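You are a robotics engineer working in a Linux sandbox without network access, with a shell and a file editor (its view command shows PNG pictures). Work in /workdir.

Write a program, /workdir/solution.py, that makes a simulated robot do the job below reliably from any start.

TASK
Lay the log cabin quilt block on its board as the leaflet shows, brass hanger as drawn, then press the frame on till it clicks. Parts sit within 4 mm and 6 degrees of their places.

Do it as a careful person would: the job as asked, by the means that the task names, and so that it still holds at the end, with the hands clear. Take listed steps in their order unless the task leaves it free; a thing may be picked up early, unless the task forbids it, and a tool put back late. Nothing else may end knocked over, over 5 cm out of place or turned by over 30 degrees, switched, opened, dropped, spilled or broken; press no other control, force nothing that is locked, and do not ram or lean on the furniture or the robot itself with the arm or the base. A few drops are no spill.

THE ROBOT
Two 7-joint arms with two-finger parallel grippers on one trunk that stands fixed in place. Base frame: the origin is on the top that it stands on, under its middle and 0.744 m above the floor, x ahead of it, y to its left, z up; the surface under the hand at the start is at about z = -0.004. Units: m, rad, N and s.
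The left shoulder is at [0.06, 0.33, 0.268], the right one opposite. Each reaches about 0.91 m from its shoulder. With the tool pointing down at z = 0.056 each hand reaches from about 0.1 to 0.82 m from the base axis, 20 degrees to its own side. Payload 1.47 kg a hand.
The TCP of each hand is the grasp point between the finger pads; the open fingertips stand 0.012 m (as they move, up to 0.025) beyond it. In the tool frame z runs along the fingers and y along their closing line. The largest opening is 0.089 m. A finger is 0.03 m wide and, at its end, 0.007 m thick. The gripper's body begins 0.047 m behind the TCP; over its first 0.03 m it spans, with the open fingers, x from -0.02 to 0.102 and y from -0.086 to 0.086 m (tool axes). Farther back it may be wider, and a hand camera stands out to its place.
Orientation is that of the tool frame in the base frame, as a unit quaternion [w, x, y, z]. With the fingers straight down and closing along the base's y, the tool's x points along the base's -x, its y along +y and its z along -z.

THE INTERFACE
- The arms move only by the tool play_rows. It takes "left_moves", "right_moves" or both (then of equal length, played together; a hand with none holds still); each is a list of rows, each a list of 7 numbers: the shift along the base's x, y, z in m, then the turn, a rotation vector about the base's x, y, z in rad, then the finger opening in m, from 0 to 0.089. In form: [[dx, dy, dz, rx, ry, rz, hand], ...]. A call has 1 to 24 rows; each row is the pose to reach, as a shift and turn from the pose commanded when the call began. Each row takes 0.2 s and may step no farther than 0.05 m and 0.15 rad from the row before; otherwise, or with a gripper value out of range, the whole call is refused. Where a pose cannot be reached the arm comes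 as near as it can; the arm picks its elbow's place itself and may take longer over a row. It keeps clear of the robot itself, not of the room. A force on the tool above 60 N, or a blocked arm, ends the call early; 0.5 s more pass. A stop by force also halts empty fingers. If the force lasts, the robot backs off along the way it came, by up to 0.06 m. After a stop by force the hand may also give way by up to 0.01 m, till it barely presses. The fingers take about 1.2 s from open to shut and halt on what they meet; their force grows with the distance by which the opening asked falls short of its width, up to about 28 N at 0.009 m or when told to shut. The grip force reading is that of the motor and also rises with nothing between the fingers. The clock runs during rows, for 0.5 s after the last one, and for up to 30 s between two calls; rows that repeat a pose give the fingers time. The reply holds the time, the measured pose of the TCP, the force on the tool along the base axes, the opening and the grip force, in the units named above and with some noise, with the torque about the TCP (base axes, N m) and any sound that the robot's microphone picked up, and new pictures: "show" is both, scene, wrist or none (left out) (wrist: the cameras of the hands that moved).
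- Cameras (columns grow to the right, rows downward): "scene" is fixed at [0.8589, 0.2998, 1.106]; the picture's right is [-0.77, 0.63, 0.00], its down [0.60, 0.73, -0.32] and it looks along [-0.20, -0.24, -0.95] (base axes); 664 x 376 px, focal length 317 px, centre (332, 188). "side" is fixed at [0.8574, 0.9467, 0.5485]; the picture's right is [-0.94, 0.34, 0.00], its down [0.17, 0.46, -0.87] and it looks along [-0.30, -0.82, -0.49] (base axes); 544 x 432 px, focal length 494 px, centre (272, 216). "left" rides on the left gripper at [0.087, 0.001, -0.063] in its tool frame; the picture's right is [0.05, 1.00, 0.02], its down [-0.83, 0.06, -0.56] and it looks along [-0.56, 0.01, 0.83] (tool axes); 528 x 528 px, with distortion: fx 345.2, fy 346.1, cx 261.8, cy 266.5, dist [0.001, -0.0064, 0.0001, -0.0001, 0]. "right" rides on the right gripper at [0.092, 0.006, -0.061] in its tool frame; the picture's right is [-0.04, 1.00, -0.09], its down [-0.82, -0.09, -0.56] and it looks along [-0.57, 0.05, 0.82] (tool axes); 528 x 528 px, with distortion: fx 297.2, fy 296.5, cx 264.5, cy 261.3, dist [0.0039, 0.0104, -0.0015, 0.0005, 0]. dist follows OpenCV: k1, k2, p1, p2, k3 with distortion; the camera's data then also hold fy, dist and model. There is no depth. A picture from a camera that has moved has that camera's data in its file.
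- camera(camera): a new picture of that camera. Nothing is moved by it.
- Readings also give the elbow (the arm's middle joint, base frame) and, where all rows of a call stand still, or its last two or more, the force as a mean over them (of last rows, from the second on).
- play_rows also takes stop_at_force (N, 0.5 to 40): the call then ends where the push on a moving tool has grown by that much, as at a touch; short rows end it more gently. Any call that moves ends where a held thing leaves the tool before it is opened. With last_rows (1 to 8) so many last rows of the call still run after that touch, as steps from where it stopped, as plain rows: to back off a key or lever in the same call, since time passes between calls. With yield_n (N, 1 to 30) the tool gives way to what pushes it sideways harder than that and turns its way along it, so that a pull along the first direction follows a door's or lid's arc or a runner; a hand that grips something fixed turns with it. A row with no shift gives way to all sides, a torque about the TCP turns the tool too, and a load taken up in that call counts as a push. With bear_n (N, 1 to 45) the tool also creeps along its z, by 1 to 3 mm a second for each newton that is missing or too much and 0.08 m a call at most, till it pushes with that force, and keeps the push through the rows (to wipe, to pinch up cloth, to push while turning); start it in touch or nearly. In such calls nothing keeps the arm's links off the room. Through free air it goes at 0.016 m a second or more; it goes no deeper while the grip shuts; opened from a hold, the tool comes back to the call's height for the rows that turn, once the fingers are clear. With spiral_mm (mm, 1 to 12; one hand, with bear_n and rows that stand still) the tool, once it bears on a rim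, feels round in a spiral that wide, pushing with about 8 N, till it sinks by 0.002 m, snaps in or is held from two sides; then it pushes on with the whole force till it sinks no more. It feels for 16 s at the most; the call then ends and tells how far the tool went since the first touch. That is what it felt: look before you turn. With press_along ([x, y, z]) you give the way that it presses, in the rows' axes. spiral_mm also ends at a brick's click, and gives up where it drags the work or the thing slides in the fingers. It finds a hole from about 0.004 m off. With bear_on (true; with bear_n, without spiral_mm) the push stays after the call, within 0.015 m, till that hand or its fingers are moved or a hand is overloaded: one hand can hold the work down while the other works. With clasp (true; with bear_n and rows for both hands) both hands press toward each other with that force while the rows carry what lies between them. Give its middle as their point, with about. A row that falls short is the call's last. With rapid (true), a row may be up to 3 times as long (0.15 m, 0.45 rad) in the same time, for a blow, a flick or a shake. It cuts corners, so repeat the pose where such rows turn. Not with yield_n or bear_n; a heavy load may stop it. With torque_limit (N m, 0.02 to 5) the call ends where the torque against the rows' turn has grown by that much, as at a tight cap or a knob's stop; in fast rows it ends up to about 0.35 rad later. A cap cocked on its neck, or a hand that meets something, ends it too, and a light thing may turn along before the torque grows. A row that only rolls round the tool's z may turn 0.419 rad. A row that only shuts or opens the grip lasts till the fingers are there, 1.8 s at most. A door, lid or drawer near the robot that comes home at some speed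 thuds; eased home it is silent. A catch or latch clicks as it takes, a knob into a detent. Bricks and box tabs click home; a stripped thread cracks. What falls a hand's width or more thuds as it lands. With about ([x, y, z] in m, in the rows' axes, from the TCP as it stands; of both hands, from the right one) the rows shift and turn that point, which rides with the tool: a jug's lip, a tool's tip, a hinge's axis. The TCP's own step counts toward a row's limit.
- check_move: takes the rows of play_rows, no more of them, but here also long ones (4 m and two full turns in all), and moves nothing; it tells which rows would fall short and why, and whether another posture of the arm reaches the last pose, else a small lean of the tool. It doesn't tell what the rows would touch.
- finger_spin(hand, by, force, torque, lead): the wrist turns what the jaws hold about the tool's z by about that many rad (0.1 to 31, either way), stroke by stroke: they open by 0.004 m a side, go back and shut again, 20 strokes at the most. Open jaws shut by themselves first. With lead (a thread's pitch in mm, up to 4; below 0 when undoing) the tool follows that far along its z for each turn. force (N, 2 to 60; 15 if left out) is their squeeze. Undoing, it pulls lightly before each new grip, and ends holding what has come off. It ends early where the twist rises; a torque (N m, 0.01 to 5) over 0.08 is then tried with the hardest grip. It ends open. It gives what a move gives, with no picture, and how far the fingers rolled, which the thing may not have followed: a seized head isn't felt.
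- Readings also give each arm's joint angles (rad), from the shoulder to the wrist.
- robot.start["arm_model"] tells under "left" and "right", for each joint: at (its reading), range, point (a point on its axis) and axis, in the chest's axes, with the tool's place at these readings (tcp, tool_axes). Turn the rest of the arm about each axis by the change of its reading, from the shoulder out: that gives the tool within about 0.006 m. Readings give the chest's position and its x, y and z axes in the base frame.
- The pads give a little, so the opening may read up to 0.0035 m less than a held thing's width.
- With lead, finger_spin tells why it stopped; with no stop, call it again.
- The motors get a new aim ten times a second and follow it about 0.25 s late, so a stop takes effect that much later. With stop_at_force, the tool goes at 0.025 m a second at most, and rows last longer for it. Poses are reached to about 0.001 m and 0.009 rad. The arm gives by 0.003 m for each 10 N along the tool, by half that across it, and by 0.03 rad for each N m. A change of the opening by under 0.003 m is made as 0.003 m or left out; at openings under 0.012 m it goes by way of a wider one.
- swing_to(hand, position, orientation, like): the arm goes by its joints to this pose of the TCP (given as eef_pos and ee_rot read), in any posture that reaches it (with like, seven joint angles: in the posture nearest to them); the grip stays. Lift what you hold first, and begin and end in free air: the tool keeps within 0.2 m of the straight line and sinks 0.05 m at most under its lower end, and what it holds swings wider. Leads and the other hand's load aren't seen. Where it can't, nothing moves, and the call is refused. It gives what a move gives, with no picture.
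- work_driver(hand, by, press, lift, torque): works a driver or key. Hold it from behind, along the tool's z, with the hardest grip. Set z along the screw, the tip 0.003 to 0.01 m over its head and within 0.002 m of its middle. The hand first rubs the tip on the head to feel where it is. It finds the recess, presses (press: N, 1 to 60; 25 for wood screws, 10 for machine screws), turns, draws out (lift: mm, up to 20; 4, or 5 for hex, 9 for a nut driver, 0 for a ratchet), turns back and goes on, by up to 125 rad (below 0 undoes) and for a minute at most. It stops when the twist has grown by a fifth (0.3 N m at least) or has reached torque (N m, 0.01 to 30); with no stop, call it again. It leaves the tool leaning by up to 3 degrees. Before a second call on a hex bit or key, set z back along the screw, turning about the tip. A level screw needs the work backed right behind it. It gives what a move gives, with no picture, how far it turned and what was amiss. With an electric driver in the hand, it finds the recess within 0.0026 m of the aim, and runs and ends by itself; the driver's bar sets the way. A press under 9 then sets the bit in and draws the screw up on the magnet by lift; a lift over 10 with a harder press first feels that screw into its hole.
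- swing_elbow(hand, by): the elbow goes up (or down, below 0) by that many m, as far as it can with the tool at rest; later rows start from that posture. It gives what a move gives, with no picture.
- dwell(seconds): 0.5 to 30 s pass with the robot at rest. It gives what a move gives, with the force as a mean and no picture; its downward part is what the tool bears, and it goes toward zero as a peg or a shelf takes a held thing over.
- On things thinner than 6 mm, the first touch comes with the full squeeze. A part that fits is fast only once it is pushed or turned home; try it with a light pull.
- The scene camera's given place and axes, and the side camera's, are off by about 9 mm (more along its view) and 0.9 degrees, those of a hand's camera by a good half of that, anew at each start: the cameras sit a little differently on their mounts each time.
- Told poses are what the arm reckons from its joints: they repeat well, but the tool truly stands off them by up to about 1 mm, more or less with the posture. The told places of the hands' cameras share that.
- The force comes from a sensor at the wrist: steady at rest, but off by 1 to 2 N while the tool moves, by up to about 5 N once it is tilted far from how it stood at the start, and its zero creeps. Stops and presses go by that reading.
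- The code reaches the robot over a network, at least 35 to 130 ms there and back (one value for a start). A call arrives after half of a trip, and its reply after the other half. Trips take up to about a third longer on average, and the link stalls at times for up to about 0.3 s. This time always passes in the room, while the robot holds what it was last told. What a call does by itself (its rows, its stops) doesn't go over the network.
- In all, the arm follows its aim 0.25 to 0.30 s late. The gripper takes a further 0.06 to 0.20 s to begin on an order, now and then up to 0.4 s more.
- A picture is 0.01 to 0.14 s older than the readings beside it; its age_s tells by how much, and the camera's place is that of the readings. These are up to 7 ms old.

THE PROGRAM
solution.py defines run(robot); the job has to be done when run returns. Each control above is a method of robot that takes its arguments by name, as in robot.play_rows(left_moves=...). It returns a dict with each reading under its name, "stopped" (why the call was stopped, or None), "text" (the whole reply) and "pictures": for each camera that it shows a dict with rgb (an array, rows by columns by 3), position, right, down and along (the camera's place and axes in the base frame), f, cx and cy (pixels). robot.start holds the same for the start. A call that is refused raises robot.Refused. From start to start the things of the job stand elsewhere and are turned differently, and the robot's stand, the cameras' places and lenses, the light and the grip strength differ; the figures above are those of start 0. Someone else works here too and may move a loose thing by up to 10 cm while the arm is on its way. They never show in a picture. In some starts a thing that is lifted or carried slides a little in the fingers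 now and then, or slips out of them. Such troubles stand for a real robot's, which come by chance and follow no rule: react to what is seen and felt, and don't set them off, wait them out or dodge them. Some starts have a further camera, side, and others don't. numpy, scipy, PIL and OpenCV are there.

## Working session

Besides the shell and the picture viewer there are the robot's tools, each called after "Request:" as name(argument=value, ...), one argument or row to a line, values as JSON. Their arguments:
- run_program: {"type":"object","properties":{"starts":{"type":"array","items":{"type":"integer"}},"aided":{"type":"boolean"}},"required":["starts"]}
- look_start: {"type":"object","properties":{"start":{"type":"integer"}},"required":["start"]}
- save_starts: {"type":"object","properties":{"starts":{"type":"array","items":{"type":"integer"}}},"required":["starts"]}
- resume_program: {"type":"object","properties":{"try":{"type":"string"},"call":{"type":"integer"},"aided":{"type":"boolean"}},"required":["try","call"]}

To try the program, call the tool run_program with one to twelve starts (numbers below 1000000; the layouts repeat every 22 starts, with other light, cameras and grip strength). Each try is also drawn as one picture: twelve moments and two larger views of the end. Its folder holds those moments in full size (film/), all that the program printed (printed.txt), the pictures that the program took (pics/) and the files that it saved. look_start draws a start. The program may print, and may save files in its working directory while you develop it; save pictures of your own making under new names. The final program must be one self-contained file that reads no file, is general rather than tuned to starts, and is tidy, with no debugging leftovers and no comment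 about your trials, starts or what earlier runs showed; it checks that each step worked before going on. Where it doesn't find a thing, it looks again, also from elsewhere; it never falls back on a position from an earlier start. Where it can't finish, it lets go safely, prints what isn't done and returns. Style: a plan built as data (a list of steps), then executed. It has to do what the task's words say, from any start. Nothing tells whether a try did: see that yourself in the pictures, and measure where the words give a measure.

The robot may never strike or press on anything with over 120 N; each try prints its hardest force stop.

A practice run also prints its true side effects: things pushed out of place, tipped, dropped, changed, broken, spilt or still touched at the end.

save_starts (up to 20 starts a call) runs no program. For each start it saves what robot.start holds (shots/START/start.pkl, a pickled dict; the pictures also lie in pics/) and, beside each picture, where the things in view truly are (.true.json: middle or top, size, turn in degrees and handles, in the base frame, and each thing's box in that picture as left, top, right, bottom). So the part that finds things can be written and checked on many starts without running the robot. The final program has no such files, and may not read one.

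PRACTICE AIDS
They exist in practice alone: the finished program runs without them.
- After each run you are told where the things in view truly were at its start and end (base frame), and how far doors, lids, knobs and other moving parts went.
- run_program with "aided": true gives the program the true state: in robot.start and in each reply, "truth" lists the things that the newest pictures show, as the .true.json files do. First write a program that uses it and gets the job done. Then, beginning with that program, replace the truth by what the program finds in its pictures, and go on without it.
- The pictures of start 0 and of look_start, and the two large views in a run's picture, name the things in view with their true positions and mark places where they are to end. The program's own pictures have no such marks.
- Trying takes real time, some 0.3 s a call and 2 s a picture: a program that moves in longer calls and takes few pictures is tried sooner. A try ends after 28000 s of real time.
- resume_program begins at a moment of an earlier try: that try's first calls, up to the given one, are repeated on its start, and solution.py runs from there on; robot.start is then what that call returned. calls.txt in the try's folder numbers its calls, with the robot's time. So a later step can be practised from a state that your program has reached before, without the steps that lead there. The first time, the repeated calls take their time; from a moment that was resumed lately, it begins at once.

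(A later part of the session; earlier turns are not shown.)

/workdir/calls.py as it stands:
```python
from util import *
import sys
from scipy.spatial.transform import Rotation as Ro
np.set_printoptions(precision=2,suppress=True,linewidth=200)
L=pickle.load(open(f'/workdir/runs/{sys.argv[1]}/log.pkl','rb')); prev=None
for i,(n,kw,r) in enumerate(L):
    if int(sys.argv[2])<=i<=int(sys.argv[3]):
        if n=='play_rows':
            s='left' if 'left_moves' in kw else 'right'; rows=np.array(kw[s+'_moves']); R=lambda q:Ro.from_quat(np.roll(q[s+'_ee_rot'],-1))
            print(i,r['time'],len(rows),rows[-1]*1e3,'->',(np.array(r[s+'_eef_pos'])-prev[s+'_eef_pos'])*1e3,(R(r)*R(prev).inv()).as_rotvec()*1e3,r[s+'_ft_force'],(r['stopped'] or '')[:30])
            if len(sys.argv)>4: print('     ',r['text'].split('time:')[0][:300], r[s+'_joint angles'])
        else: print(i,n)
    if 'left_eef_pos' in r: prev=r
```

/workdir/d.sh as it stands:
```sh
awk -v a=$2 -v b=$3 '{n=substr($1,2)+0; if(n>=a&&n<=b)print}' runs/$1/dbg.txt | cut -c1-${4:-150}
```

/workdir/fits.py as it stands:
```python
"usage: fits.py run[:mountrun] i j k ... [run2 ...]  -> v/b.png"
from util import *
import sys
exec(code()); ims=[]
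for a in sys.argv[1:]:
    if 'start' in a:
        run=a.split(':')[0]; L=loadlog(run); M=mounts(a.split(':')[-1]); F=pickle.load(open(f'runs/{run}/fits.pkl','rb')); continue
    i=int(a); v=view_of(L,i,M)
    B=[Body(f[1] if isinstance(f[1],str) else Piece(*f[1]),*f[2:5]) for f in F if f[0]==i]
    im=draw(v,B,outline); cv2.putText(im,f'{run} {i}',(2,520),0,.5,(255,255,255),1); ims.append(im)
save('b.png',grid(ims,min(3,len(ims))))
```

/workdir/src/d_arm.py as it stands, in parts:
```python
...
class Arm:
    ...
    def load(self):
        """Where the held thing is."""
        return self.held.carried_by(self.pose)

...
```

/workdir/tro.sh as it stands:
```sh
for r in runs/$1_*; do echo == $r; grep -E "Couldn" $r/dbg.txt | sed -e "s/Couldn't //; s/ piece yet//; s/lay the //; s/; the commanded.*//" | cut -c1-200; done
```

Request:
run_program(
  starts=[12,13,14,15,16,17,20,21],
  aided=true,
)

```text
start 12: the program ran to its end; ended at 1298 s after 908 calls; force stops 0; side effects: none; picture: runs/023_start12/film.png
truly, at the start (base frame, m): hearth square middle [0.678, -0.218, 0.005], turned -57.0 degrees; quilt strip middle [0.589, 0.653, 0.001], turned 97.0 degrees; quilt strip middle [0.672, 0.421, 0.005], turned -115.0 degrees; quilt strip middle [0.539, -0.088, 0.005], turned 114.0 degrees; quilt strip middle [0.489, -0.23, 0.005], turned -74.0 degrees; quilt strip middle [0.677, -0.057, 0.005], turned 93.0 degrees; quilt strip middle [0.464, -0.114, 0.005], turned -69.0 degrees; quilt strip middle [0.716, -0.172, 0.005], turned -50.0 degrees; quilt strip middle [0.662, 0.537, 0.005], turned -81.0 degrees; quilt strip middle [0.557, -0.207, 0.005], turned -79.0 degrees; quilt strip middle [0.629, -0.086, 0.005], turned 98.0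 degrees; quilt strip middle [0.607, 0.452, 0.005], turned -78.0 degrees; quilt strip middle [0.592, -0.146, 0.005], turned -87.0 degrees; block frame middle [0.458, 0.48, 0.009], turned -81.0 degrees; leaflet middle [0.257, -0.185, 0.125], turned 102.0 degrees; strip tray middle [0.6, -0.148, -0.002], turned 101.0 degrees
truly, at the end (base frame, m): hearth square middle [0.571, 0.171, 0.014], turned 31.0 degrees; quilt strip middle [0.554, 0.199, 0.014], turned 31.0 degrees; quilt strip middle [0.537, 0.163, 0.014], turned 121.0 degrees; quilt strip middle [0.58, 0.138, 0.014], turned -149.0 degrees; quilt strip middle [0.599, 0.188, 0.014], turned -59.0 degrees; quilt strip middle [0.543, 0.217, 0.014], turned -149.0 degrees; quilt strip middle [0.519, 0.152, 0.014], turned -59.0 degrees; quilt strip middle [0.59, 0.12, 0.014], turned -149.0 degrees; quilt strip middle [0.617, 0.198, 0.014], turned 121.0 degrees; quilt strip middle [0.532, 0.235, 0.014], turned -149.0 degrees; quilt strip middle [0.501, 0.142, 0.014], turned 121.0 degrees; quilt strip middle [0.6, 0.102, 0.014], turned 31.0 degrees; quilt strip middle [0.635, 0.209, 0.014], turned 121.0 degrees; block frame middle [0.571, 0.171, 0.017], turned -59.0 degrees; yellow t-shirt middle [0.189, 0.594, 0.024], its own corners (two of the hem, then the upper outer ends) [[0.267, 0.607, -0.006], [0.196, 0.591, -0.006], [0.13, 0.687, -0.007], [0.252, 0.524, -0.007]], the middle of its top edge [0.103, 0.608, -0.003], 20% lying open
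MB 324 real 1767 3 [908 1298s] The block is laid and the frame has clicked on.

start 13: the program ran to its end; ended at 1478 s after 1006 calls; force stops 0; side effects: none; picture: runs/023_start13/film.png
truly, at the start (base frame, m): hearth square middle [0.624, -0.341, 0.011], turned 114.0 degrees; quilt strip middle [0.639, 0.467, 0.011], turned 94.0 degrees; quilt strip middle [0.518, -0.187, 0.011], turned 84.0 degrees; quilt strip middle [0.7, 0.28, 0.011], turned -67.0 degrees; quilt strip middle [0.472, -0.307, 0.011], turned -92.0 degrees; quilt strip middle [0.656, -0.16, 0.011], turned -90.0 degrees; quilt strip middle [0.682, -0.287, 0.011], turned -67.0 degrees; quilt strip middle [0.467, -0.176, 0.011], turned -88.0 degrees; quilt strip middle [0.662, 0.548, 0.007], turned 179.0 degrees; quilt strip middle [0.511, -0.293, 0.011], turned -89.0 degrees; quilt strip middle [0.652, 0.332, 0.011], turned 96.0 degrees; quilt strip middle [0.606, -0.216, 0.011], turned 102.0 degrees; quilt strip middle [0.567, -0.244, 0.011], turned -85.0 degrees; block frame middle [0.526, 0.348, 0.014], turned -82.0 degrees; leaflet middle [0.254, -0.249, 0.132], turned 92.0 degrees; backing board middle [0.573, 0.057, 0.009], turned 72.0 degrees
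truly, at the end (base frame, m): hearth square middle [0.586, 0.049, 0.019], turned 75.0 degrees; quilt strip middle [0.594, 0.078, 0.019], turned -15.0 degrees; quilt strip middle [0.56, 0.066, 0.019], turned 76.0 degrees; quilt strip middle [0.57, 0.023, 0.019], turned -15.0 degrees; quilt strip middle [0.615, 0.043, 0.019], turned -105.0 degrees; quilt strip middle [0.598, 0.097, 0.019], turned 165.0 degrees; quilt strip middle [0.542, 0.071, 0.019], turned 76.0 degrees; quilt strip middle [0.565, 0.005, 0.019], turned 165.0 degrees; quilt strip middle [0.634, 0.038, 0.019], turned 75.0 degrees; quilt strip middle [0.603, 0.115, 0.019], turned 165.0 degrees; quilt strip middle [0.523, 0.075, 0.019], turned 76.0 degrees; quilt strip middle [0.561, -0.014, 0.019], turned 166.0 degrees; quilt strip middle [0.652, 0.033, 0.019], turned 75.0 degrees; block frame middle [0.586, 0.05, 0.022], turned -105.0 degrees; yellow t-shirt middle [0.241, 0.52, 0.032], its own corners (two of the hem, then the upper outer ends) [[0.32, 0.525, 0.001], [0.248, 0.516, 0.001], [0.191, 0.618, 0.001], [0.297, 0.444, 0.001]], the middle of its top edge [0.157, 0.541, 0.005], 20% lying open
MB 357 real 1919 4 [1006 1478s] The block is laid and the frame has clicked on.

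start 14: the program ran to its end; ended at 956 s after 645 calls; force stops 0; side effects: none; picture: runs/023_start14/film.png
truly, at the start (base frame, m): hearth square middle [0.599, -0.31, 0.011], turned -74.0 degrees; quilt strip middle [0.502, 0.618, 0.007], turned -155.0 degrees; quilt strip middle [0.62, 0.327, 0.011], turned 70.0 degrees; quilt strip middle [0.493, -0.151, 0.011], turned 90.0 degrees; quilt strip middle [0.627, -0.157, 0.011], turned 106.0 degrees; quilt strip middle [0.441, -0.299, 0.011], turned 93.0 degrees; quilt strip middle [0.642, -0.301, 0.011], turned -79.0 degrees; quilt strip middle [0.425, -0.157, 0.011], turned 107.0 degrees; quilt strip middle [0.511, -0.287, 0.011], turned 126.0 degrees; quilt strip middle [0.623, 0.456, 0.011], turned 85.0 degrees; quilt strip middle [0.582, 0.389, 0.011], turned 86.0 degrees; quilt strip middle [0.592, -0.171, 0.011], turned 110.0 degrees; quilt strip middle [0.546, -0.208, 0.011], turned -86.0 degrees; block frame middle [0.458, 0.451, 0.014], turned -97.0 degrees; leaflet middle [0.253, -0.27, 0.131], turned 88.0 degrees; backing board middle [0.495, 0.048, 0.009], turned 96.0 degrees
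truly, at the end (base frame, m): hearth square middle [0.51, 0.048, 0.019], turned -84.0 degrees; quilt strip middle [0.505, 0.079, 0.019], turned -173.0 degrees; quilt strip middle [0.477, 0.054, 0.019], turned -83.0 degrees; quilt strip middle [0.503, 0.016, 0.019], turned 7.0 degrees; quilt strip middle [0.54, 0.052, 0.019], turned -83.0 degrees; quilt strip middle [0.504, 0.099, 0.019], turned 7.0 degrees; quilt strip middle [0.457, 0.052, 0.019], turned 97.0 degrees; quilt strip middle [0.504, -0.004, 0.019], turned 7.0 degrees; quilt strip middle [0.559, 0.055, 0.019], turned -83.0 degrees; quilt strip middle [0.5, 0.119, 0.019], turned 7.0 degrees; quilt strip middle [0.437, 0.05, 0.019], turned -83.0 degrees; quilt strip middle [0.507, -0.023, 0.019], turned -173.0 degrees; quilt strip middle [0.579, 0.057, 0.019], turned -83.0 degrees; block frame middle [0.509, 0.048, 0.022], turned -83.0 degrees; yellow t-shirt middle [0.204, 0.561, 0.031], its own corners (two of the hem, then the upper outer ends) [[0.283, 0.568, 0.0], [0.211, 0.557, 0.0], [0.152, 0.658, 0.0], [0.261, 0.486, 0.0]], the middle of its top edge [0.12, 0.581, 0.004], 20% lying open
MB 318 real 1410 0 [645 956s] The block is laid and the frame has clicked on.

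start 15: the program ran to its end; ended at 1191 s after 802 calls; force stops 0; side effects: none; picture: runs/023_start15/film.png
truly, at the start (base frame, m): hearth square middle [0.574, -0.306, 0.009], turned 173.0 degrees; quilt strip middle [0.524, 0.601, 0.004], turned -165.0 degrees; quilt strip middle [0.633, 0.37, 0.009], turned -64.0 degrees; quilt strip middle [0.484, -0.153, 0.009], turned 105.0 degrees; quilt strip middle [0.614, -0.112, 0.009], turned 110.0 degrees; quilt strip middle [0.444, -0.278, 0.009], turned 83.0 degrees; quilt strip middle [0.646, -0.243, 0.009], turned -95.0 degrees; quilt strip middle [0.411, -0.156, 0.009], turned -80.0 degrees; quilt strip middle [0.489, -0.263, 0.009], turned -83.0 degrees; quilt strip middle [0.617, 0.495, 0.009], turned -98.0 degrees; quilt strip middle [0.57, 0.409, 0.009], turned 97.0 degrees; quilt strip middle [0.581, -0.169, 0.009], turned 103.0 degrees; quilt strip middle [0.526, -0.19, 0.009], turned -89.0 degrees; block frame middle [0.432, 0.416, 0.012], turned -83.0 degrees; leaflet middle [0.244, -0.238, 0.129], turned 104.0 degrees; strip tray middle [0.533, -0.206, 0.003], turned 97.0 degrees
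truly, at the end (base frame, m): hearth square middle [0.548, 0.106, 0.017], turned -142.0 degrees; quilt strip middle [0.528, 0.13, 0.017], turned -142.0 degrees; quilt strip middle [0.517, 0.093, 0.017], turned -52.0 degrees; quilt strip middle [0.559, 0.074, 0.017], turned -142.0 degrees; quilt strip middle [0.573, 0.124, 0.017], turned 128.0 degrees; quilt strip middle [0.515, 0.146, 0.017], turned 38.0 degrees; quilt strip middle [0.501, 0.081, 0.017], turned 128.0 degrees; quilt strip middle [0.572, 0.059, 0.017], turned 38.0 degrees; quilt strip middle [0.588, 0.137, 0.017], turned -52.0 degrees; quilt strip middle [0.503, 0.162, 0.017], turned -142.0 degrees; quilt strip middle [0.485, 0.069, 0.017], turned 128.0 degrees; quilt strip middle [0.583, 0.042, 0.017], turned -142.0 degrees; quilt strip middle [0.604, 0.15, 0.017], turned 128.0 degrees; block frame middle [0.547, 0.105, 0.02], turned -52.0 degrees; yellow t-shirt middle [0.147, 0.548, 0.028], its own corners (two of the hem, then the upper outer ends) [[0.225, 0.561, -0.002], [0.154, 0.544, -0.003], [0.088, 0.64, -0.003], [0.21, 0.477, -0.003]], the middle of its top edge [0.061, 0.561, 0.001], 20% lying open
MB 324 real 1592 3 [802 1191s] The block is laid and the frame has clicked on.

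start 16: the program ran to its end; ended at 1156 s after 768 calls; force stops 0; side effects: none; picture: runs/023_start16/film.png
truly, at the start (base frame, m): hearth square middle [0.566, -0.149, 0.012], turned -114.0 degrees; quilt strip middle [0.612, 0.76, 0.008], turned 18.0 degrees; quilt strip middle [0.694, 0.488, 0.012], turned 112.0 degrees; quilt strip middle [0.513, 0.026, 0.012], turned -124.0 degrees; quilt strip middle [0.657, -0.014, 0.012], turned 70.0 degrees; quilt strip middle [0.432, -0.092, 0.012], turned 85.0 degrees; quilt strip middle [0.622, -0.148, 0.012], turned -115.0 degrees; quilt strip middle [0.451, 0.038, 0.012], turned -98.0 degrees; quilt strip middle [0.475, -0.121, 0.012], turned 65.0 degrees; quilt strip middle [0.678, 0.645, 0.012], turned 93.0 degrees; quilt strip middle [0.598, -0.044, 0.012], turned -97.0 degrees; quilt strip middle [0.645, 0.531, 0.012], turned -83.0 degrees; quilt strip middle [0.543, -0.046, 0.012], turned -98.0 degrees; block frame middle [0.495, 0.562, 0.015], turned 7.0 degrees; leaflet middle [0.232, 0.002, 0.133], turned 73.0 degrees; strip tray middle [0.537, -0.059, 0.006], turned 79.0 degrees
truly, at the end (base frame, m): hearth square middle [0.614, 0.232, 0.019], turned -108.0 degrees; quilt strip middle [0.624, 0.26, 0.019], turned -18.0 degrees; quilt strip middle [0.589, 0.251, 0.019], turned -108.0 degrees; quilt strip middle [0.597, 0.207, 0.019], turned 162.0 degrees; quilt strip middle [0.642, 0.223, 0.019], turned -108.0 degrees; quilt strip middle [0.629, 0.278, 0.019], turned 162.0 degrees; quilt strip middle [0.571, 0.257, 0.019], turned 72.0 degrees; quilt strip middle [0.591, 0.19, 0.019], turned -18.0 degrees; quilt strip middle [0.66, 0.218, 0.019], turned -108.0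 degrees; quilt strip middle [0.634, 0.296, 0.019], turned -18.0 degrees; quilt strip middle [0.553, 0.262, 0.019], turned 72.0 degrees; quilt strip middle [0.585, 0.172, 0.019], turned 162.0 degrees; quilt strip middle [0.677, 0.212, 0.019], turned 72.0 degrees; block frame middle [0.614, 0.233, 0.022], turned -18.0 degrees; yellow t-shirt middle [0.222, 0.717, 0.032], its own corners (two of the hem, then the upper outer ends) [[0.301, 0.725, 0.001], [0.23, 0.713, 0.001], [0.169, 0.814, 0.001], [0.28, 0.642, 0.001]], the middle of its top edge [0.138, 0.736, 0.005], 20% lying open
MB 343 real 1628 2 [768 1156s] The block is laid and the frame has clicked on.

start 17: the program ran to its end; ended at 985 s after 656 calls; force stops 0; side effects: none; picture: runs/023_start17/film.png
truly, at the start (base frame, m): hearth square middle [0.593, -0.341, 0.011], turned -94.0 degrees; quilt strip middle [0.586, 0.555, 0.007], turned 38.0 degrees; quilt strip middle [0.518, -0.179, 0.011], turned 93.0 degrees; quilt strip middle [0.698, 0.29, 0.011], turned -92.0 degrees; quilt strip middle [0.656, -0.218, 0.011], turned -113.0 degrees; quilt strip middle [0.435, -0.32, 0.011], turned -107.0 degrees; quilt strip middle [0.452, -0.18, 0.011], turned 78.0 degrees; quilt strip middle [0.652, -0.341, 0.011], turned -102.0 degrees; quilt strip middle [0.704, 0.438, 0.011], turned -91.0 degrees; quilt strip middle [0.498, -0.309, 0.011], turned -101.0 degrees; quilt strip middle [0.612, -0.209, 0.011], turned -102.0 degrees; quilt strip middle [0.649, 0.328, 0.011], turned -95.0 degrees; quilt strip middle [0.561, -0.238, 0.011], turned -106.0 degrees; block frame middle [0.51, 0.383, 0.015], turned -87.0 degrees; leaflet middle [0.269, -0.282, 0.132], turned 81.0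 degrees; backing board middle [0.522, 0.033, 0.009], turned 82.0 degrees
truly, at the end (base frame, m): hearth square middle [0.544, 0.026, 0.019], turned -95.0 degrees; quilt strip middle [0.546, 0.057, 0.019], turned -5.0 degrees; quilt strip middle [0.513, 0.04, 0.019], turned 85.0 degrees; quilt strip middle [0.531, -0.003, 0.019], turned -5.0 degrees; quilt strip middle [0.573, 0.023, 0.019], turned -95.0 degrees; quilt strip middle [0.546, 0.076, 0.019], turned 175.0 degrees; quilt strip middle [0.494, 0.041, 0.019], turned 85.0 degrees; quilt strip middle [0.528, -0.022, 0.019], turned 175.0 degrees; quilt strip middle [0.592, 0.022, 0.019], turned 85.0 degrees; quilt strip middle [0.548, 0.096, 0.019], turned 175.0 degrees; quilt strip middle [0.474, 0.043, 0.019], turned -95.0 degrees; quilt strip middle [0.527, -0.042, 0.019], turned 175.0 degrees; quilt strip middle [0.612, 0.02, 0.019], turned -95.0 degrees; block frame middle [0.543, 0.027, 0.023], turned -95.0 degrees; yellow t-shirt middle [0.263, 0.547, 0.031], its own corners (two of the hem, then the upper outer ends) [[0.343, 0.549, 0.001], [0.27, 0.542, 0.001], [0.218, 0.647, 0.0], [0.315, 0.468, 0.0]], the middle of its top edge [0.181, 0.572, 0.004], 20% lying open
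MB 318 real 1390 0 [656 985s] The block is laid and the frame has clicked on.

start 20: the program ran to its end; ended at 965 s after 671 calls; force stops 0; side effects: none; picture: runs/023_start20/film.png
truly, at the start (base frame, m): hearth square middle [0.563, -0.401, 0.011], turned 172.0 degrees; quilt strip middle [0.644, 0.512, 0.007], turned -42.0 degrees; quilt strip middle [0.7, 0.24, 0.011], turned -122.0 degrees; quilt strip middle [0.52, -0.227, 0.011], turned 73.0 degrees; quilt strip middle [0.421, -0.318, 0.011], turned -91.0 degrees; quilt strip middle [0.653, -0.239, 0.011], turned -94.0 degrees; quilt strip middle [0.637, -0.389, 0.016], turned 58.0 degrees; quilt strip middle [0.469, -0.209, 0.011], turned -118.0 degrees; quilt strip middle [0.488, -0.324, 0.011], turned -94.0 degrees; quilt strip middle [0.687, 0.396, 0.011], turned -87.0 degrees; quilt strip middle [0.623, 0.264, 0.011], turned 84.0 degrees; quilt strip middle [0.586, -0.292, 0.011], turned 70.0 degrees; quilt strip middle [0.538, -0.294, 0.011], turned -104.0 degrees; block frame middle [0.489, 0.335, 0.014], turned -93.0 degrees; leaflet middle [0.258, -0.217, 0.132], turned 85.0 degrees; backing board middle [0.572, 0.019, 0.009], turned 77.0 degrees
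truly, at the end (base frame, m): hearth square middle [0.585, 0.016, 0.019], turned 169.0 degrees; quilt strip middle [0.591, 0.045, 0.019], turned -11.0 degrees; quilt strip middle [0.558, 0.03, 0.019], turned 79.0 degrees; quilt strip middle [0.571, -0.012, 0.019], turned -11.0 degrees; quilt strip middle [0.615, 0.011, 0.019], turned -101.0 degrees; quilt strip middle [0.596, 0.063, 0.019], turned 169.0 degrees; quilt strip middle [0.54, 0.034, 0.019], turned 79.0 degrees; quilt strip middle [0.567, -0.03, 0.019], turned 169.0 degrees; quilt strip middle [0.633, 0.006, 0.019], turned -101.0 degrees; quilt strip middle [0.599, 0.081, 0.019], turned 169.0 degrees; quilt strip middle [0.522, 0.038, 0.019], turned -101.0 degrees; quilt strip middle [0.563, -0.048, 0.019], turned -11.0 degrees; quilt strip middle [0.651, 0.003, 0.019], turned -101.0 degrees; block frame middle [0.585, 0.016, 0.022], turned -101.0 degrees; yellow t-shirt middle [0.255, 0.503, 0.031], its own corners (two of the hem, then the upper outer ends) [[0.335, 0.503, 0.001], [0.262, 0.499, 0.001], [0.212, 0.604, 0.0], [0.305, 0.423, 0.0]], the middle of its top edge [0.173, 0.531, 0.004], 20% lying open
MB 319 real 1431 0 [671 965s] The block is laid and the frame has clicked on.

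start 21: the program ran to its end; ended at 1341 s after 929 calls; force stops 0; side effects: none; picture: runs/023_start21/film.png
truly, at the start (base frame, m): hearth square middle [0.653, -0.177, 0.003], turned -82.0 degrees; quilt strip middle [0.591, 0.765, -0.001], turned 16.0 degrees; quilt strip middle [0.626, 0.462, 0.003], turned -79.0 degrees; quilt strip middle [0.508, -0.024, 0.003], turned 101.0 degrees; quilt strip middle [0.67, -0.024, 0.003], turned -90.0 degrees; quilt strip middle [0.502, -0.188, 0.003], turned -68.0 degrees; quilt strip middle [0.701, -0.127, 0.003], turned 117.0 degrees; quilt strip middle [0.46, -0.034, 0.003], turned -80.0 degrees; quilt strip middle [0.596, 0.633, 0.003], turned 112.0 degrees; quilt strip middle [0.556, -0.12, 0.003], turned -68.0 degrees; quilt strip middle [0.567, 0.5, 0.003], turned 82.0 degrees; quilt strip middle [0.624, -0.036, 0.003], turned 100.0 degrees; quilt strip middle [0.595, -0.064, 0.003], turned -81.0 degrees; block frame middle [0.432, 0.551, 0.006], turned -86.0 degrees; backing board middle [0.465, 0.233, 0.001], turned 58.0 degrees; leaflet middle [0.253, -0.171, 0.124], turned 86.0 degrees
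truly, at the end (base frame, m): hearth square middle [0.481, 0.226, 0.011], turned -29.0 degrees; quilt strip middle [0.497, 0.253, 0.011], turned -29.0 degrees; quilt strip middle [0.459, 0.25, 0.011], turned 61.0 degrees; quilt strip middle [0.458, 0.205, 0.011], turned 151.0 degrees; quilt strip middle [0.508, 0.213, 0.011], turned -119.0 degrees; quilt strip middle [0.506, 0.27, 0.011], turned -29.0 degrees; quilt strip middle [0.442, 0.259, 0.011], turned 61.0 degrees; quilt strip middle [0.448, 0.188, 0.011], turned -29.0 degrees; quilt strip middle [0.524, 0.202, 0.011], turned -119.0 degrees; quilt strip middle [0.515, 0.287, 0.011], turned -29.0 degrees; quilt strip middle [0.425, 0.27, 0.011], turned 61.0 degrees; quilt strip middle [0.438, 0.172, 0.011], turned -29.0 degrees; quilt strip middle [0.541, 0.193, 0.011], turned 61.0 degrees; block frame middle [0.481, 0.227, 0.014], turned -120.0 degrees; yellow t-shirt middle [0.17, 0.664, 0.023], its own corners (two of the hem, then the upper outer ends) [[0.248, 0.678, -0.008], [0.178, 0.661, -0.008], [0.109, 0.756, -0.008], [0.234, 0.595, -0.008]], the middle of its top edge [0.084, 0.676, -0.004], 20% lying open
MB 319 real 1804 5 [929 1341s] The block is laid and the frame has clicked on.
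```

```bash
cd /workdir && sh tro.sh 023 | cut -c1-170; grep -c stuck runs/023_*/dbg.txt; grep -h "press" runs/023_*/dbg.txt | grep -v "None$" | cut -c1-260; ls runs/023_start20 | grep -v ck; du -sh runs; df -h . | tail -1
```

```text
== runs/023_start12
[110 189s] purple 8 x 1: it slid in the fingers
[134 221s] purple 8 x 1: it slid in the fingers
[455 673s] pink 5 x 1: it slid in the fingers
== runs/023_start13
[283 451s] yellow 6 x 1: the yellow 6 x 1 piece wasn't found
[396 616s] blue 6 x 1: it didn't go in
[473 736s] blue 6 x 1: it didn't go in
[698 1048s] pink 4 x 1: it didn't go in
== runs/023_start14
== runs/023_start15
[78 145s] purple 8 x 1: it isn't under the fingers
[364 564s] blue 5 x 1: it slid in the fingers
[730 1070s] set the frame on yet: it slid in the fingers
== runs/023_start16
[161 265s] yellow 7 x 1: it slid in the fingers
[348 544s] blue 5 x 1: it isn't under the fingers
== runs/023_start17
== runs/023_start20
== runs/023_start21
[114 188s] purple 7 x 1: it isn't under the fingers
[173 275s] yellow 7 x 1: it slid in the fingers
[215 338s] yellow 7 x 1: it doesn't lie in its place
[389 581s] blue 6 x 1: it didn't go in
[742 1063s] cream 2 x 1: it slid in the fingers
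runs/023_start12/dbg.txt:4
runs/023_start13/dbg.txt:0
runs/023_start14/dbg.txt:0
runs/023_start15/dbg.txt:0
runs/023_start16/dbg.txt:0
runs/023_start17/dbg.txt:0
runs/023_start20/dbg.txt:0
runs/023_start21/dbg.txt:0
[899 1281s]    press 5 [(array([-2.7,  1. ,  5.7]), array([ 0.7053, -0.3158,  0.1937])), (array([-1.5, -1.3,  5.2]), array([ 0.3242, -0.6259,  0.8935]))] snap
[636 940s]    press 5 [(array([-2.7,  1.6,  6.7]), array([ 0.6131, -0.1533,  0.3122])), (array([-0.9, -0.9,  5. ]), array([ 0.116 , -0.1379, -0.0882]))] snap
[793 1174s]    press 5 [(array([-1.2,  1.3,  4.2]), array([ 0.6359, -0.0988, -0.0679])), (array([-2.4, -2.2,  6.4]), array([ 0.2277,  0.314 , -0.5689]))] snap
[759 1135s]    press 10 [(array([-3.4,  0.4,  9.7]), array([1.3161, 0.0356, 0.1387])), (array([-1.9, -3.7,  9.4]), array([0.8845, 0.9307, 0.4389]))] snap
[647 966s]    press 16 [(array([-5.4,  3.7, 15.8]), array([ 2.5287, -0.2195,  0.3396])), (array([-4.4, -3.5, 15.7]), array([ 1.2787,  0.2557, -0.6604]))] snap
[663 950s]    press 24 [(array([-12.8,   6.7,  23.5]), array([ 1.0208, -0.0194, -0.1652])), (array([-11.3,  -6.2,  24.3]), array([1.0297, 0.4316, 0.3348]))] snap
calls.txt
dbg.txt
film
film.png
fits.pkl
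log.pkl
pics
printed.txt
solution.py
3.8G	runs
/dev/vda        252G  5.5G   76G   7% /
```

View /workdir/runs/023_start20/film.png

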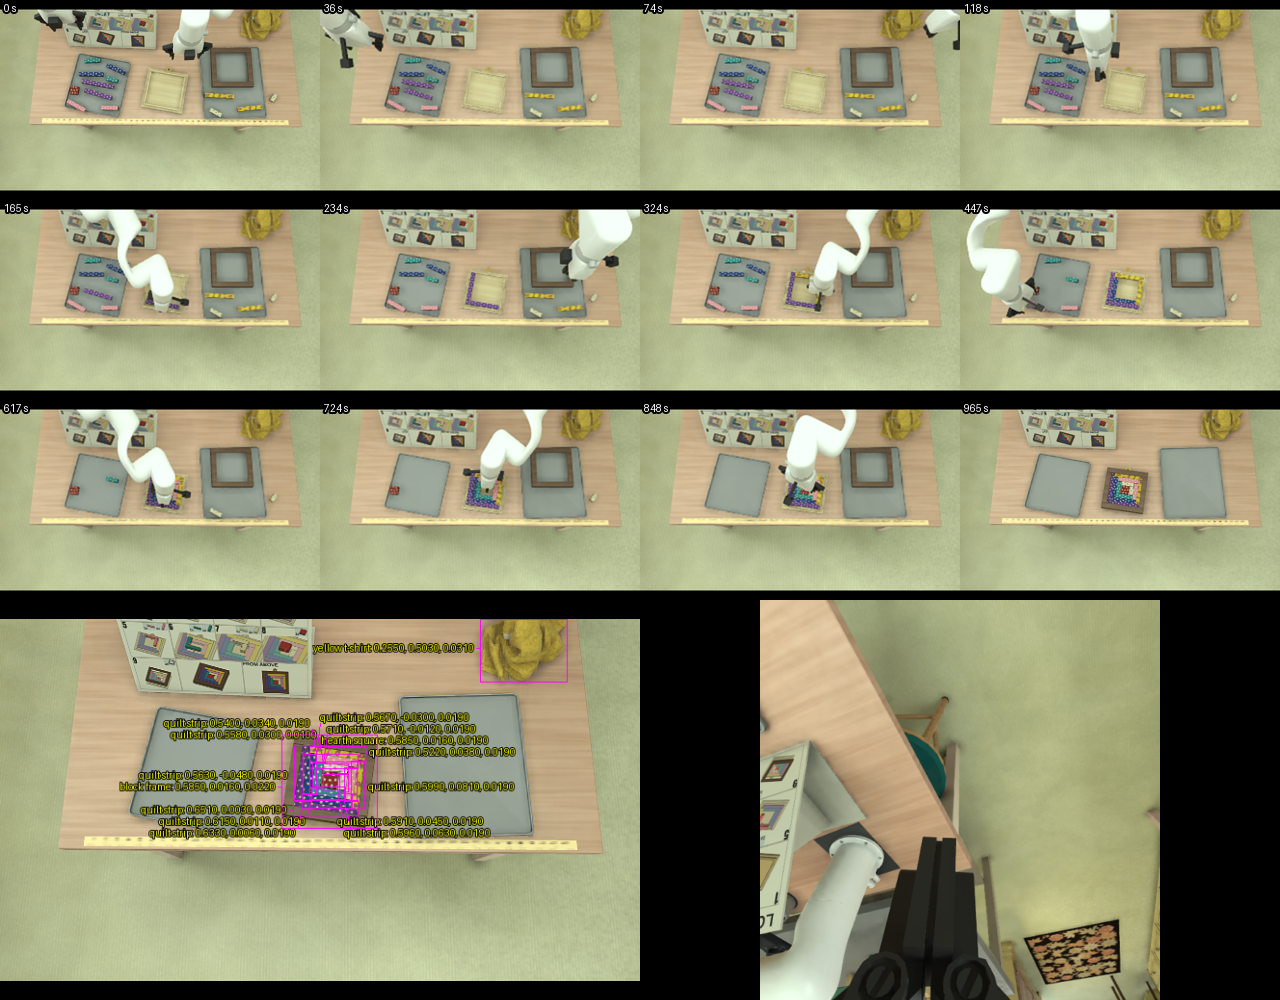

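```bash
cd /workdir && sh d.sh 023_start13 255 290 110; sh d.sh 023_start13 325 510 120 | grep -v "slip\|fabric\|close\|top\|gap"; grep -h "press" runs/023_start{13,21}/dbg.txt | cut -c1-200; grep -B1 -A4 stuck runs/023_start12/dbg.txt | cut -c1-120
```

```text
[283 451s] Couldn't lay the yellow 6 x 1 piece yet: the yellow 6 x 1 piece wasn't found
[284 454s] LAY yellow 6 x 1 piece
[286 456s]    close left 0.97 [ 0.4836 -0.0728  0.0074] [1.2351 0.7845 1.5675]
[290 463s]    top -0.26 0.32
[331 516s]    hover 0.96 2.91 [-0.0876 -0.1194  0.    ] -0.0009
[335 520s]    held 0.89 [-0.0221 -0.0465  1.0313] [-0.      0.0025  0.0013] [ 0.2306  0.0444 23.4912]
[338 526s]    board [0.66] [-0.5458 -0.0154] 0.0003
[340 528s]    board [0.86] [-0.2252 -0.4227] -0.0006
[343 532s]    pushed [-1.4 -0.9  0.9] 0.93
[345 534s]    down 9.68 [-0.5  0.   1.3] [-0.02 -0.11 -0.01] -0.24
[347 538s]    down 9.38 [-0.7  0.1  1.4] [ 0.   -0.04  0.01] -0.29
[349 540s]    down 12.68 [-0.5  0.4  0.5] [-0.05 -0.08  0.01] -0.4
[352 549s]    put [-0.1478  0.3576  0.1845]
[359 560s]    board [0.84, 0.84] [ 2.0109 -0.0795] 0.0034
[363 569s]    felt 0.31
[369 575s]    board [1.0, 0.84] [-0.704  -0.9653] -0.0002
[373 584s]    felt 0.51
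[379 590s]    board [0.73, 0.65] [-0.8581 -0.3402] 0.0001
[383 598s]    felt 0.18
[389 604s]    board [0.81, 0.97] [-0.099   1.1286] 0.0003
[393 613s]    felt 0.41
[396 616s] Couldn't lay the blue 6 x 1 piece yet: it didn't go in
[397 618s] LAY blue 6 x 1 piece
[408 634s]    hover 1.0 2.97 [-0.2585 -0.2473  0.    ] 0.0003
[412 638s]    held 0.94 [ 0.2416 -0.2305  0.1804] [-0.      0.0017  0.0013] [ 0.6413  0.2199 24.2883]
[415 644s]    board [0.74] [ 0.2151 -0.8431] 0.0001
[417 646s]    board [0.82] [-0.0498  0.1428] -0.0011
[420 649s]    pushed [-1.1 -0.7  1. ] 1.23
[422 652s]    down 8.78 [-0.7  0.2  1. ] [-0.01 -0.08  0.  ] -0.03
[424 656s]    down 8.78 [-1.4  0.5  2. ] [-0.04 -0.09 -0.01] -0.29
[426 659s]    down 12.88 [-0.7  0.4  0.7] [-0.01 -0.1  -0.01] -0.64
[429 668s]    put [ 0.7811 -0.8285  0.3697]
[436 681s]    board [0.98, 0.98] [ 2.3862 -0.4241] 0.0046
[440 690s]    felt 0.32
[446 696s]    board [1.0, 0.81] [-0.6763 -0.9808] -0.0007
[450 704s]    felt 0.62
[456 710s]    board [0.68, 0.68] [-0.5298 -0.2614] 0.0016
[460 718s]    felt 0.41
[466 724s]    board [1.0, 1.0] [0.1278 0.5291] 0.0
[470 732s]    felt 0.4
[473 736s] Couldn't lay the blue 6 x 1 piece yet: it didn't go in
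[474 738s] LAY blue 6 x 1 piece
[485 753s]    hover 0.93 2.9 [-0.0151  0.2701  0.    ] -0.0015
[489 757s]    held 0.94 [-0.1875  0.127   0.0694] [-0.      0.0018  0.0016] [-0.7536 -0.1212 24.7664]
[492 763s]    board [0.57] [ 0.372  -0.4886] -0.0014
[494 764s]    board [0.86] [-0.2794 -0.1104] 0.0003
[497 768s]    pushed [-1.1 -1.1  0.8] 1.06
[499 771s]    down 8.61 [-1.   0.1  1.4] [-0.02 -0.16  0.  ] -0.39
[506 780s]    felt 0.48
[997 1462s]    press 5 [(array([-2.2,  0.8,  5.1]), array([ 0.1992, -0.2438,  0.835 ])), (array([-3. , -1.7,  5.7]), array([-0.595 ,  0.0752,  1.2346]))] None
[920 1324s]    press 5 [(array([-3.4, -0.2,  3.8]), array([ 0.5354, -0.2979, -0.0042])), (array([-1.5, -1. ,  4.4]), array([0.0476, 0.7062, 0.1958]))] None
[808 1154s]    board [0.97] [1.398  0.1582] 0.0004
[810 1156s]    stuck [0. 0. 0.]
[813 1161s]    stuck [-1.509   0.3782  0.    ]
[816 1164s]    stuck [ 1.509  -0.3782  0.    ]
[819 1169s]    stuck [0.3782 1.509  0.    ]
[823 1172s]    pushed [-0.2  0.7 -0.3] -2.22
[825 1175s]    down 10.4 [0.1 0.2 0.1] [-0.08  0.    0.01] 0.0
[832 1183s]    felt -0.11
[838 1188s]    board [1.0, 0.86] [-0.8385  0.1327] -0.0016
```

```bash
cd /workdir && cat > t_snd.py <<'E'
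import pickle,sys
for run in sys.argv[1:]:
    L=pickle.load(open(f'{run}/log.pkl','rb'))
    print(run,[(i,r['heard'],[k[0] for k in kw if 'moves' in k],kw.get('bear_n'),kw.get('stop_at_force'),r['left_ft_force'][2],r['right_ft_force'][2]) for i,(n,kw,r) in enumerate(L) if r.get('heard')])
E
python t_snd.py runs/0{19,20,23}_*; cat src/x_frame2.py; python tr.py 023_start12 800 840 5; sh d.sh 023_start12 795 810 120; python calls.py 023_start13 240 284 | cut -c1-60 | tr '\n' ';' | cut -c1-1800; sh d.sh 023_start13 225 254 110
```

```text
runs/019_start0 [(932, 'snap', ['l', 'r'], 10, None, 8.5, 11.1)]
runs/019_start1 []
runs/019_start18 [(1014, 'snap', ['l', 'r'], 24, None, 24.6, 24.5)]
runs/019_start19 [(700, 'snap', ['l', 'r'], 16, None, 15.4, 16.7)]
runs/019_start5 [(840, 'snap', ['l', 'r'], 10, None, 10.1, 10.2)]
runs/019_start8 [(813, 'snap', ['l', 'r'], 10, None, 9.4, 10.6)]
runs/020_start1 [(769, 'snap', ['l', 'r'], 16, None, 15.7, 15.8)]
runs/020_start10 []
runs/020_start11 [(788, 'snap', ['l', 'r'], 16, None, 15.9, 16.6)]
runs/020_start2 [(866, 'snap', ['l', 'r'], 10, None, 10.2, 9.6)]
runs/020_start4 [(647, 'snap', ['l', 'r'], 5, None, 4.9, 5.1)]
runs/020_start6 [(620, 'snap', ['r'], None, 3.0, 0.5, -0.4)]
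runs/020_start7 [(740, 'snap', ['r'], None, 3.0, 0.2, 0.1)]
runs/020_start9 [(729, 'snap', ['r'], None, 3.0, 0.5, 0.0)]
runs/023_start12 [(899, 'snap', ['l', 'r'], 5, None, 5.7, 5.2)]
runs/023_start13 [(996, 'snap', ['r'], None, 3.0, 1.7, 0.0)]
runs/023_start14 [(636, 'snap', ['l', 'r'], 5, None, 6.7, 5.0)]
runs/023_start15 [(793, 'snap', ['l', 'r'], 5, None, 4.2, 6.4)]
runs/023_start16 [(759, 'snap', ['l', 'r'], 10, None, 9.7, 9.4)]
runs/023_start17 [(647, 'snap', ['l', 'r'], 16, None, 15.8, 15.7)]
runs/023_start20 [(663, 'snap', ['l', 'r'], 24, None, 23.5, 24.3)]
runs/023_start21 [(918, 'snap', ['l'], None, 3.0, -0.1, 0.4)]

def run(robot):
    job=Job(robot); restore(job,'010_start4/ck505.pkl'); s=job.scale
    L,R=job.arms
    def raw(dz,n,**k):
        L.reply=R.reply=r=robot.play_rows(left_moves=[[0,0,dz,0,0,0,0]]*n,right_moves=[[0,0,dz,0,0,0,0]]*n,**k)
        return [l for l in r['text'].split('\n') if not l.startswith(('left','right','chest','time'))]
    n=max((X,-X,Y,-Y),key=lambda n:(job.board.axes@n)[1])
    P=[job.board.world(k*n*.088+Z*(FLOOR+FRAME_TOP)) for k in(1,-1)]
    for a,p,y in zip((L,R),P,(.2,-.2)):
        a.parked=False; a.set_fingers(0); a.travel(a.tips_at(p+Z*.05,y,0))
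    for F in (4,8,12,16,22,30,44,0):
        for a,p,y in zip((L,R),P,(.2,-.2)): print('side',(a.feel_top(p,y,.008)-p[2])*1e3)
        if F:
            p0=L.pose.position,R.pose.position; t=raw(0,8,bear_n=F); print('  ',F,(L.pose.position-p0[0])*1e3,L.read('ft_force'),(R.pose.position-p0[1])*1e3,R.read('ft_force'),t)
        print(raw(.045,2)); L.aim=L.pose; R.aim=R.pose
    job.withdraw()
806 [572. 171.] [-1.1 -0.5] pi4(0,-0) te4(1,-2) te3(0,-1) cr3(-0,-0) cr2(0,-1)
808 [571.1 172.2] [-0.2 -1.6] pi4(0,-2) te4(-1,-1) te3(0,0) cr3(1,-0) cr2(-0,-2)
838 [571.4 171.3] [-0.5 -0.8] te4(-1,-1) te3(1,-0) cr3(0,-1) cr2(-0,-1) re2(0,0)
840 [571.4 170.5] [-0.5  0. ] te4(-1,-0) te3(1,-1) cr3(-0,-1) cr2(-1,-1) re2(-1,0)
[796 1142s]    top 0.28 3.61
[799 1145s]    hover 0.76 2.59 [-0.257  -0.2866  0.    ] -0.0045
[802 1149s]    gap 0.0418 0.0418 9.7
[803 1149s]    held 0.72 [-0.3443 -0.178   0.0634] [-0.      0.0057 -0.0001] [-0.8586  0.188  22.1007]
[806 1153s]      slip [0 0] 0.94 0.94
[806 1153s]    board [0.55] [-0.2233 -0.2236] 0.0012
[808 1154s]      slip [0 0] 0.96 0.96
[808 1154s]    board [0.97] [1.398  0.1582] 0.0004
[810 1156s]    stuck [0. 0. 0.]
240 379.5 13 [  -27.36   219.35     0.05     4.44    -4.34 -;241 383.0 13 [ -0.    -0.   -50.75  -0.    -0.    -0.    11.;242 384.5 3 [-0.  -0.   0.  -0.  -0.  -0.  23.7] -> [0. 0. 0;243 385.5 2 [-0.   0.  20.  -0.  -0.  -0.  23.7] -> [-0.3  0;244 386.3 1 [-0.   -0.   17.68 -0.   -0.    0.   23.7 ] -> [;245 388.5 8 [  0.    -0.   310.     0.02   5.57  -0.    23.7;246 swing_to;247 swing_to;248 swing_to;249 swing_to;250 397.9 8 [   3.39   -3.17 -236.21    0.      0.     -0.  ;251 camera;252 401.6 8 [  32.79  -40.87  132.32    0.      0.   -761.22;253 camera;254 404.5 8 [ -31.51   41.78 -131.33    0.      0.    766.84;255 camera;256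 407.8 6 [ -3.63   3.37 235.22   0.     0.     0.    89. ;257 swing_to;258 swing_to;259 413.9 3 [ 0.  0.  0.  0.  0.  0. 89.] -> [-0.4  1.1 -0.2;260 camera;261 swing_to;262 416.7 3 [-0.  0.  0. -0.  0. -0. 89.] -> [-0.9  2.5 -0.1;263 camera;264 swing_to;265 419.4 3 [ 0.  0.  0.  0.  0. -0. 89.] -> [1.8 1.7 0.2] [;266 camera;267 swing_to;268 swing_to;269 swing_to;270 427.7 3 [ 0.  0.  0.  0.  0. -0. 89.] -> [ 0.  -0.1  0. ;271 camera;272 swing_to;273 432.1 3 [-0.  0.  0.  0.  0.  0. 89.] -> [ 1.2  0.4 -0.3;274 camera;275 swing_to;276 436.4 3 [ 0.  0.  0. -0.  0.  0. 89.] -> [-0.9  2.1  0. ;277 camera;278 swing_to;279 swing_to;280 swing_to;281 swing_to;282 450.9 8 [   4.01   -3.71 -231.35    0.      0.      0.  ;283 camera;284 454.0 5 [ 0.  0. 45.  0.  0.  0. 89.] -> [ 0.2 -0.2 45.1;
[227 358s]    spot 0.033 (array([ 0.4825, -0.0737,  0.0071]), 0.0)
[233 370s]    hover 0.67 2.26 [ 0.163  -0.6332  0.    ] -0.0006
[236 374s]    gap 0.0186 0.0187 7.8
[237 374s]    held 0.94 [-0.837  -0.3913 -1.9166] [0.     0.0041 0.0045] [-1.2785  0.3734 26.6021]
[241 383s]    put [-0.1     0.0433 -1.3535]
```

```bash
cd /workdir && python fits.py 023_start13 251 283 286 023_start12 806 808 838; sh d.sh 023_start21 174 250 120 | grep -v "slip\|fabric"; sh d.sh 023_start21 320 346 120 | grep -v "slip\|fabric"
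```

```text
[178 286s]    put [ 0.177  -0.0843  1.8201]
[180 289s] LAY yellow 7 x 1 piece
[183 295s]    close left 1.0 [0.5676 0.5017 0.0024] [ 0.1786  1.064  -2.126 ]
[187 304s]    top 0.38 3.73
[190 306s]    hover 0.89 2.85 [-0.9932 -0.1044  0.    ] 0.0014
[193 311s]    gap 0.0192 0.0192 7.6
[194 311s]    held 0.94 [-0.0001  0.0968  0.053 ] [0.     0.0043 0.0016] [ 0.433  -0.0947 25.1483]
[197 315s]    board [1.0] [-0.0712  0.2753] 0.0003
[199 317s]    board [1.0] [ 0.1822 -0.1859] 0.0016
[202 320s]    pushed [1.3 1.5 0.1] 0.41
[204 324s]    down 5.44 [ 0.4 -0.2 -0.3] [ 0.05  0.08 -0.01] -0.18
[206 326s]    down 15.66 [ 0.1 -0.1 -0.8] [0.01 0.02 0.  ] 0.05
[208 330s]    down 7.64 [-0.2 -0.1  0.3] [-0.01  0.09  0.04] -0.08
[215 338s]    felt 5.79
[215 338s] Couldn't lay the yellow 7 x 1 piece yet: it doesn't lie in its place
[216 340s] LAY yellow 7 x 1 piece
[219 342s]    close left 0.78 [0.428  0.2688 0.0177] [ 4.3347 -2.1056 -2.1879]
[223 351s]    top -1.82 16.77
[226 353s]    hover 0.45 1.63 [-0.0741  1.2714  0.    ] 0.0352
[229 358s]    gap 0.0223 0.0192 12.1
[230 358s]    held 0.5 [ 0.3033 -0.1796  0.209 ] [ 0.     -0.0023  0.009 ] [ 0.1112  0.1757 20.3573]
[234 366s]    put [-0.0921  0.0593  5.445 ]
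[239 371s]    close left 1.0 [0.5645 0.5011 0.0036] [-3.0328 -0.6493 -4.6358]
[243 378s]    top -0.78 3.76
[246 380s]    hover 0.97 2.93 [ 0.4774 -0.1802  0.    ] 0.0028
[249 384s]    gap 0.0192 0.0192 7.8
[250 384s]    held 0.94 [-0.4332  0.0724 -0.069 ] [-0.      0.0042  0.0027] [-0.3278 -0.0709 25.0411]
[321 482s]    top -3.47 3.77
[324 485s]    hover 0.78 2.49 [-1.1351  0.3855  0.    ] 0.002
[327 489s]    gap 0.0192 0.0192 9.3
[328 489s]    held 0.83 [0.2625 0.062  0.3842] [-0.      0.0004 -0.0004] [ 0.0885 -0.0607 23.0812]
[331 494s]    board [1.0] [0.0554 0.087 ] 0.0002
[333 496s]    board [0.87] [-0.1793 -0.0342] -0.0007
[336 499s]    pushed [-0.6 -1.7  0. ] 0.75
[338 502s]    down 9.51 [-0.4  0.4  0. ] [-0.01  0.    0.01] -0.02
[340 505s]    down 9.41 [ 0.4  0.5 -0.1] [-0.05  0.05  0.02] -0.27
[342 508s]    down 13.71 [0.6 0.8 0.2] [-0.07  0.1   0.  ] 0.57
[345 516s]    put [ 0.239  -0.4216  0.8783]
```

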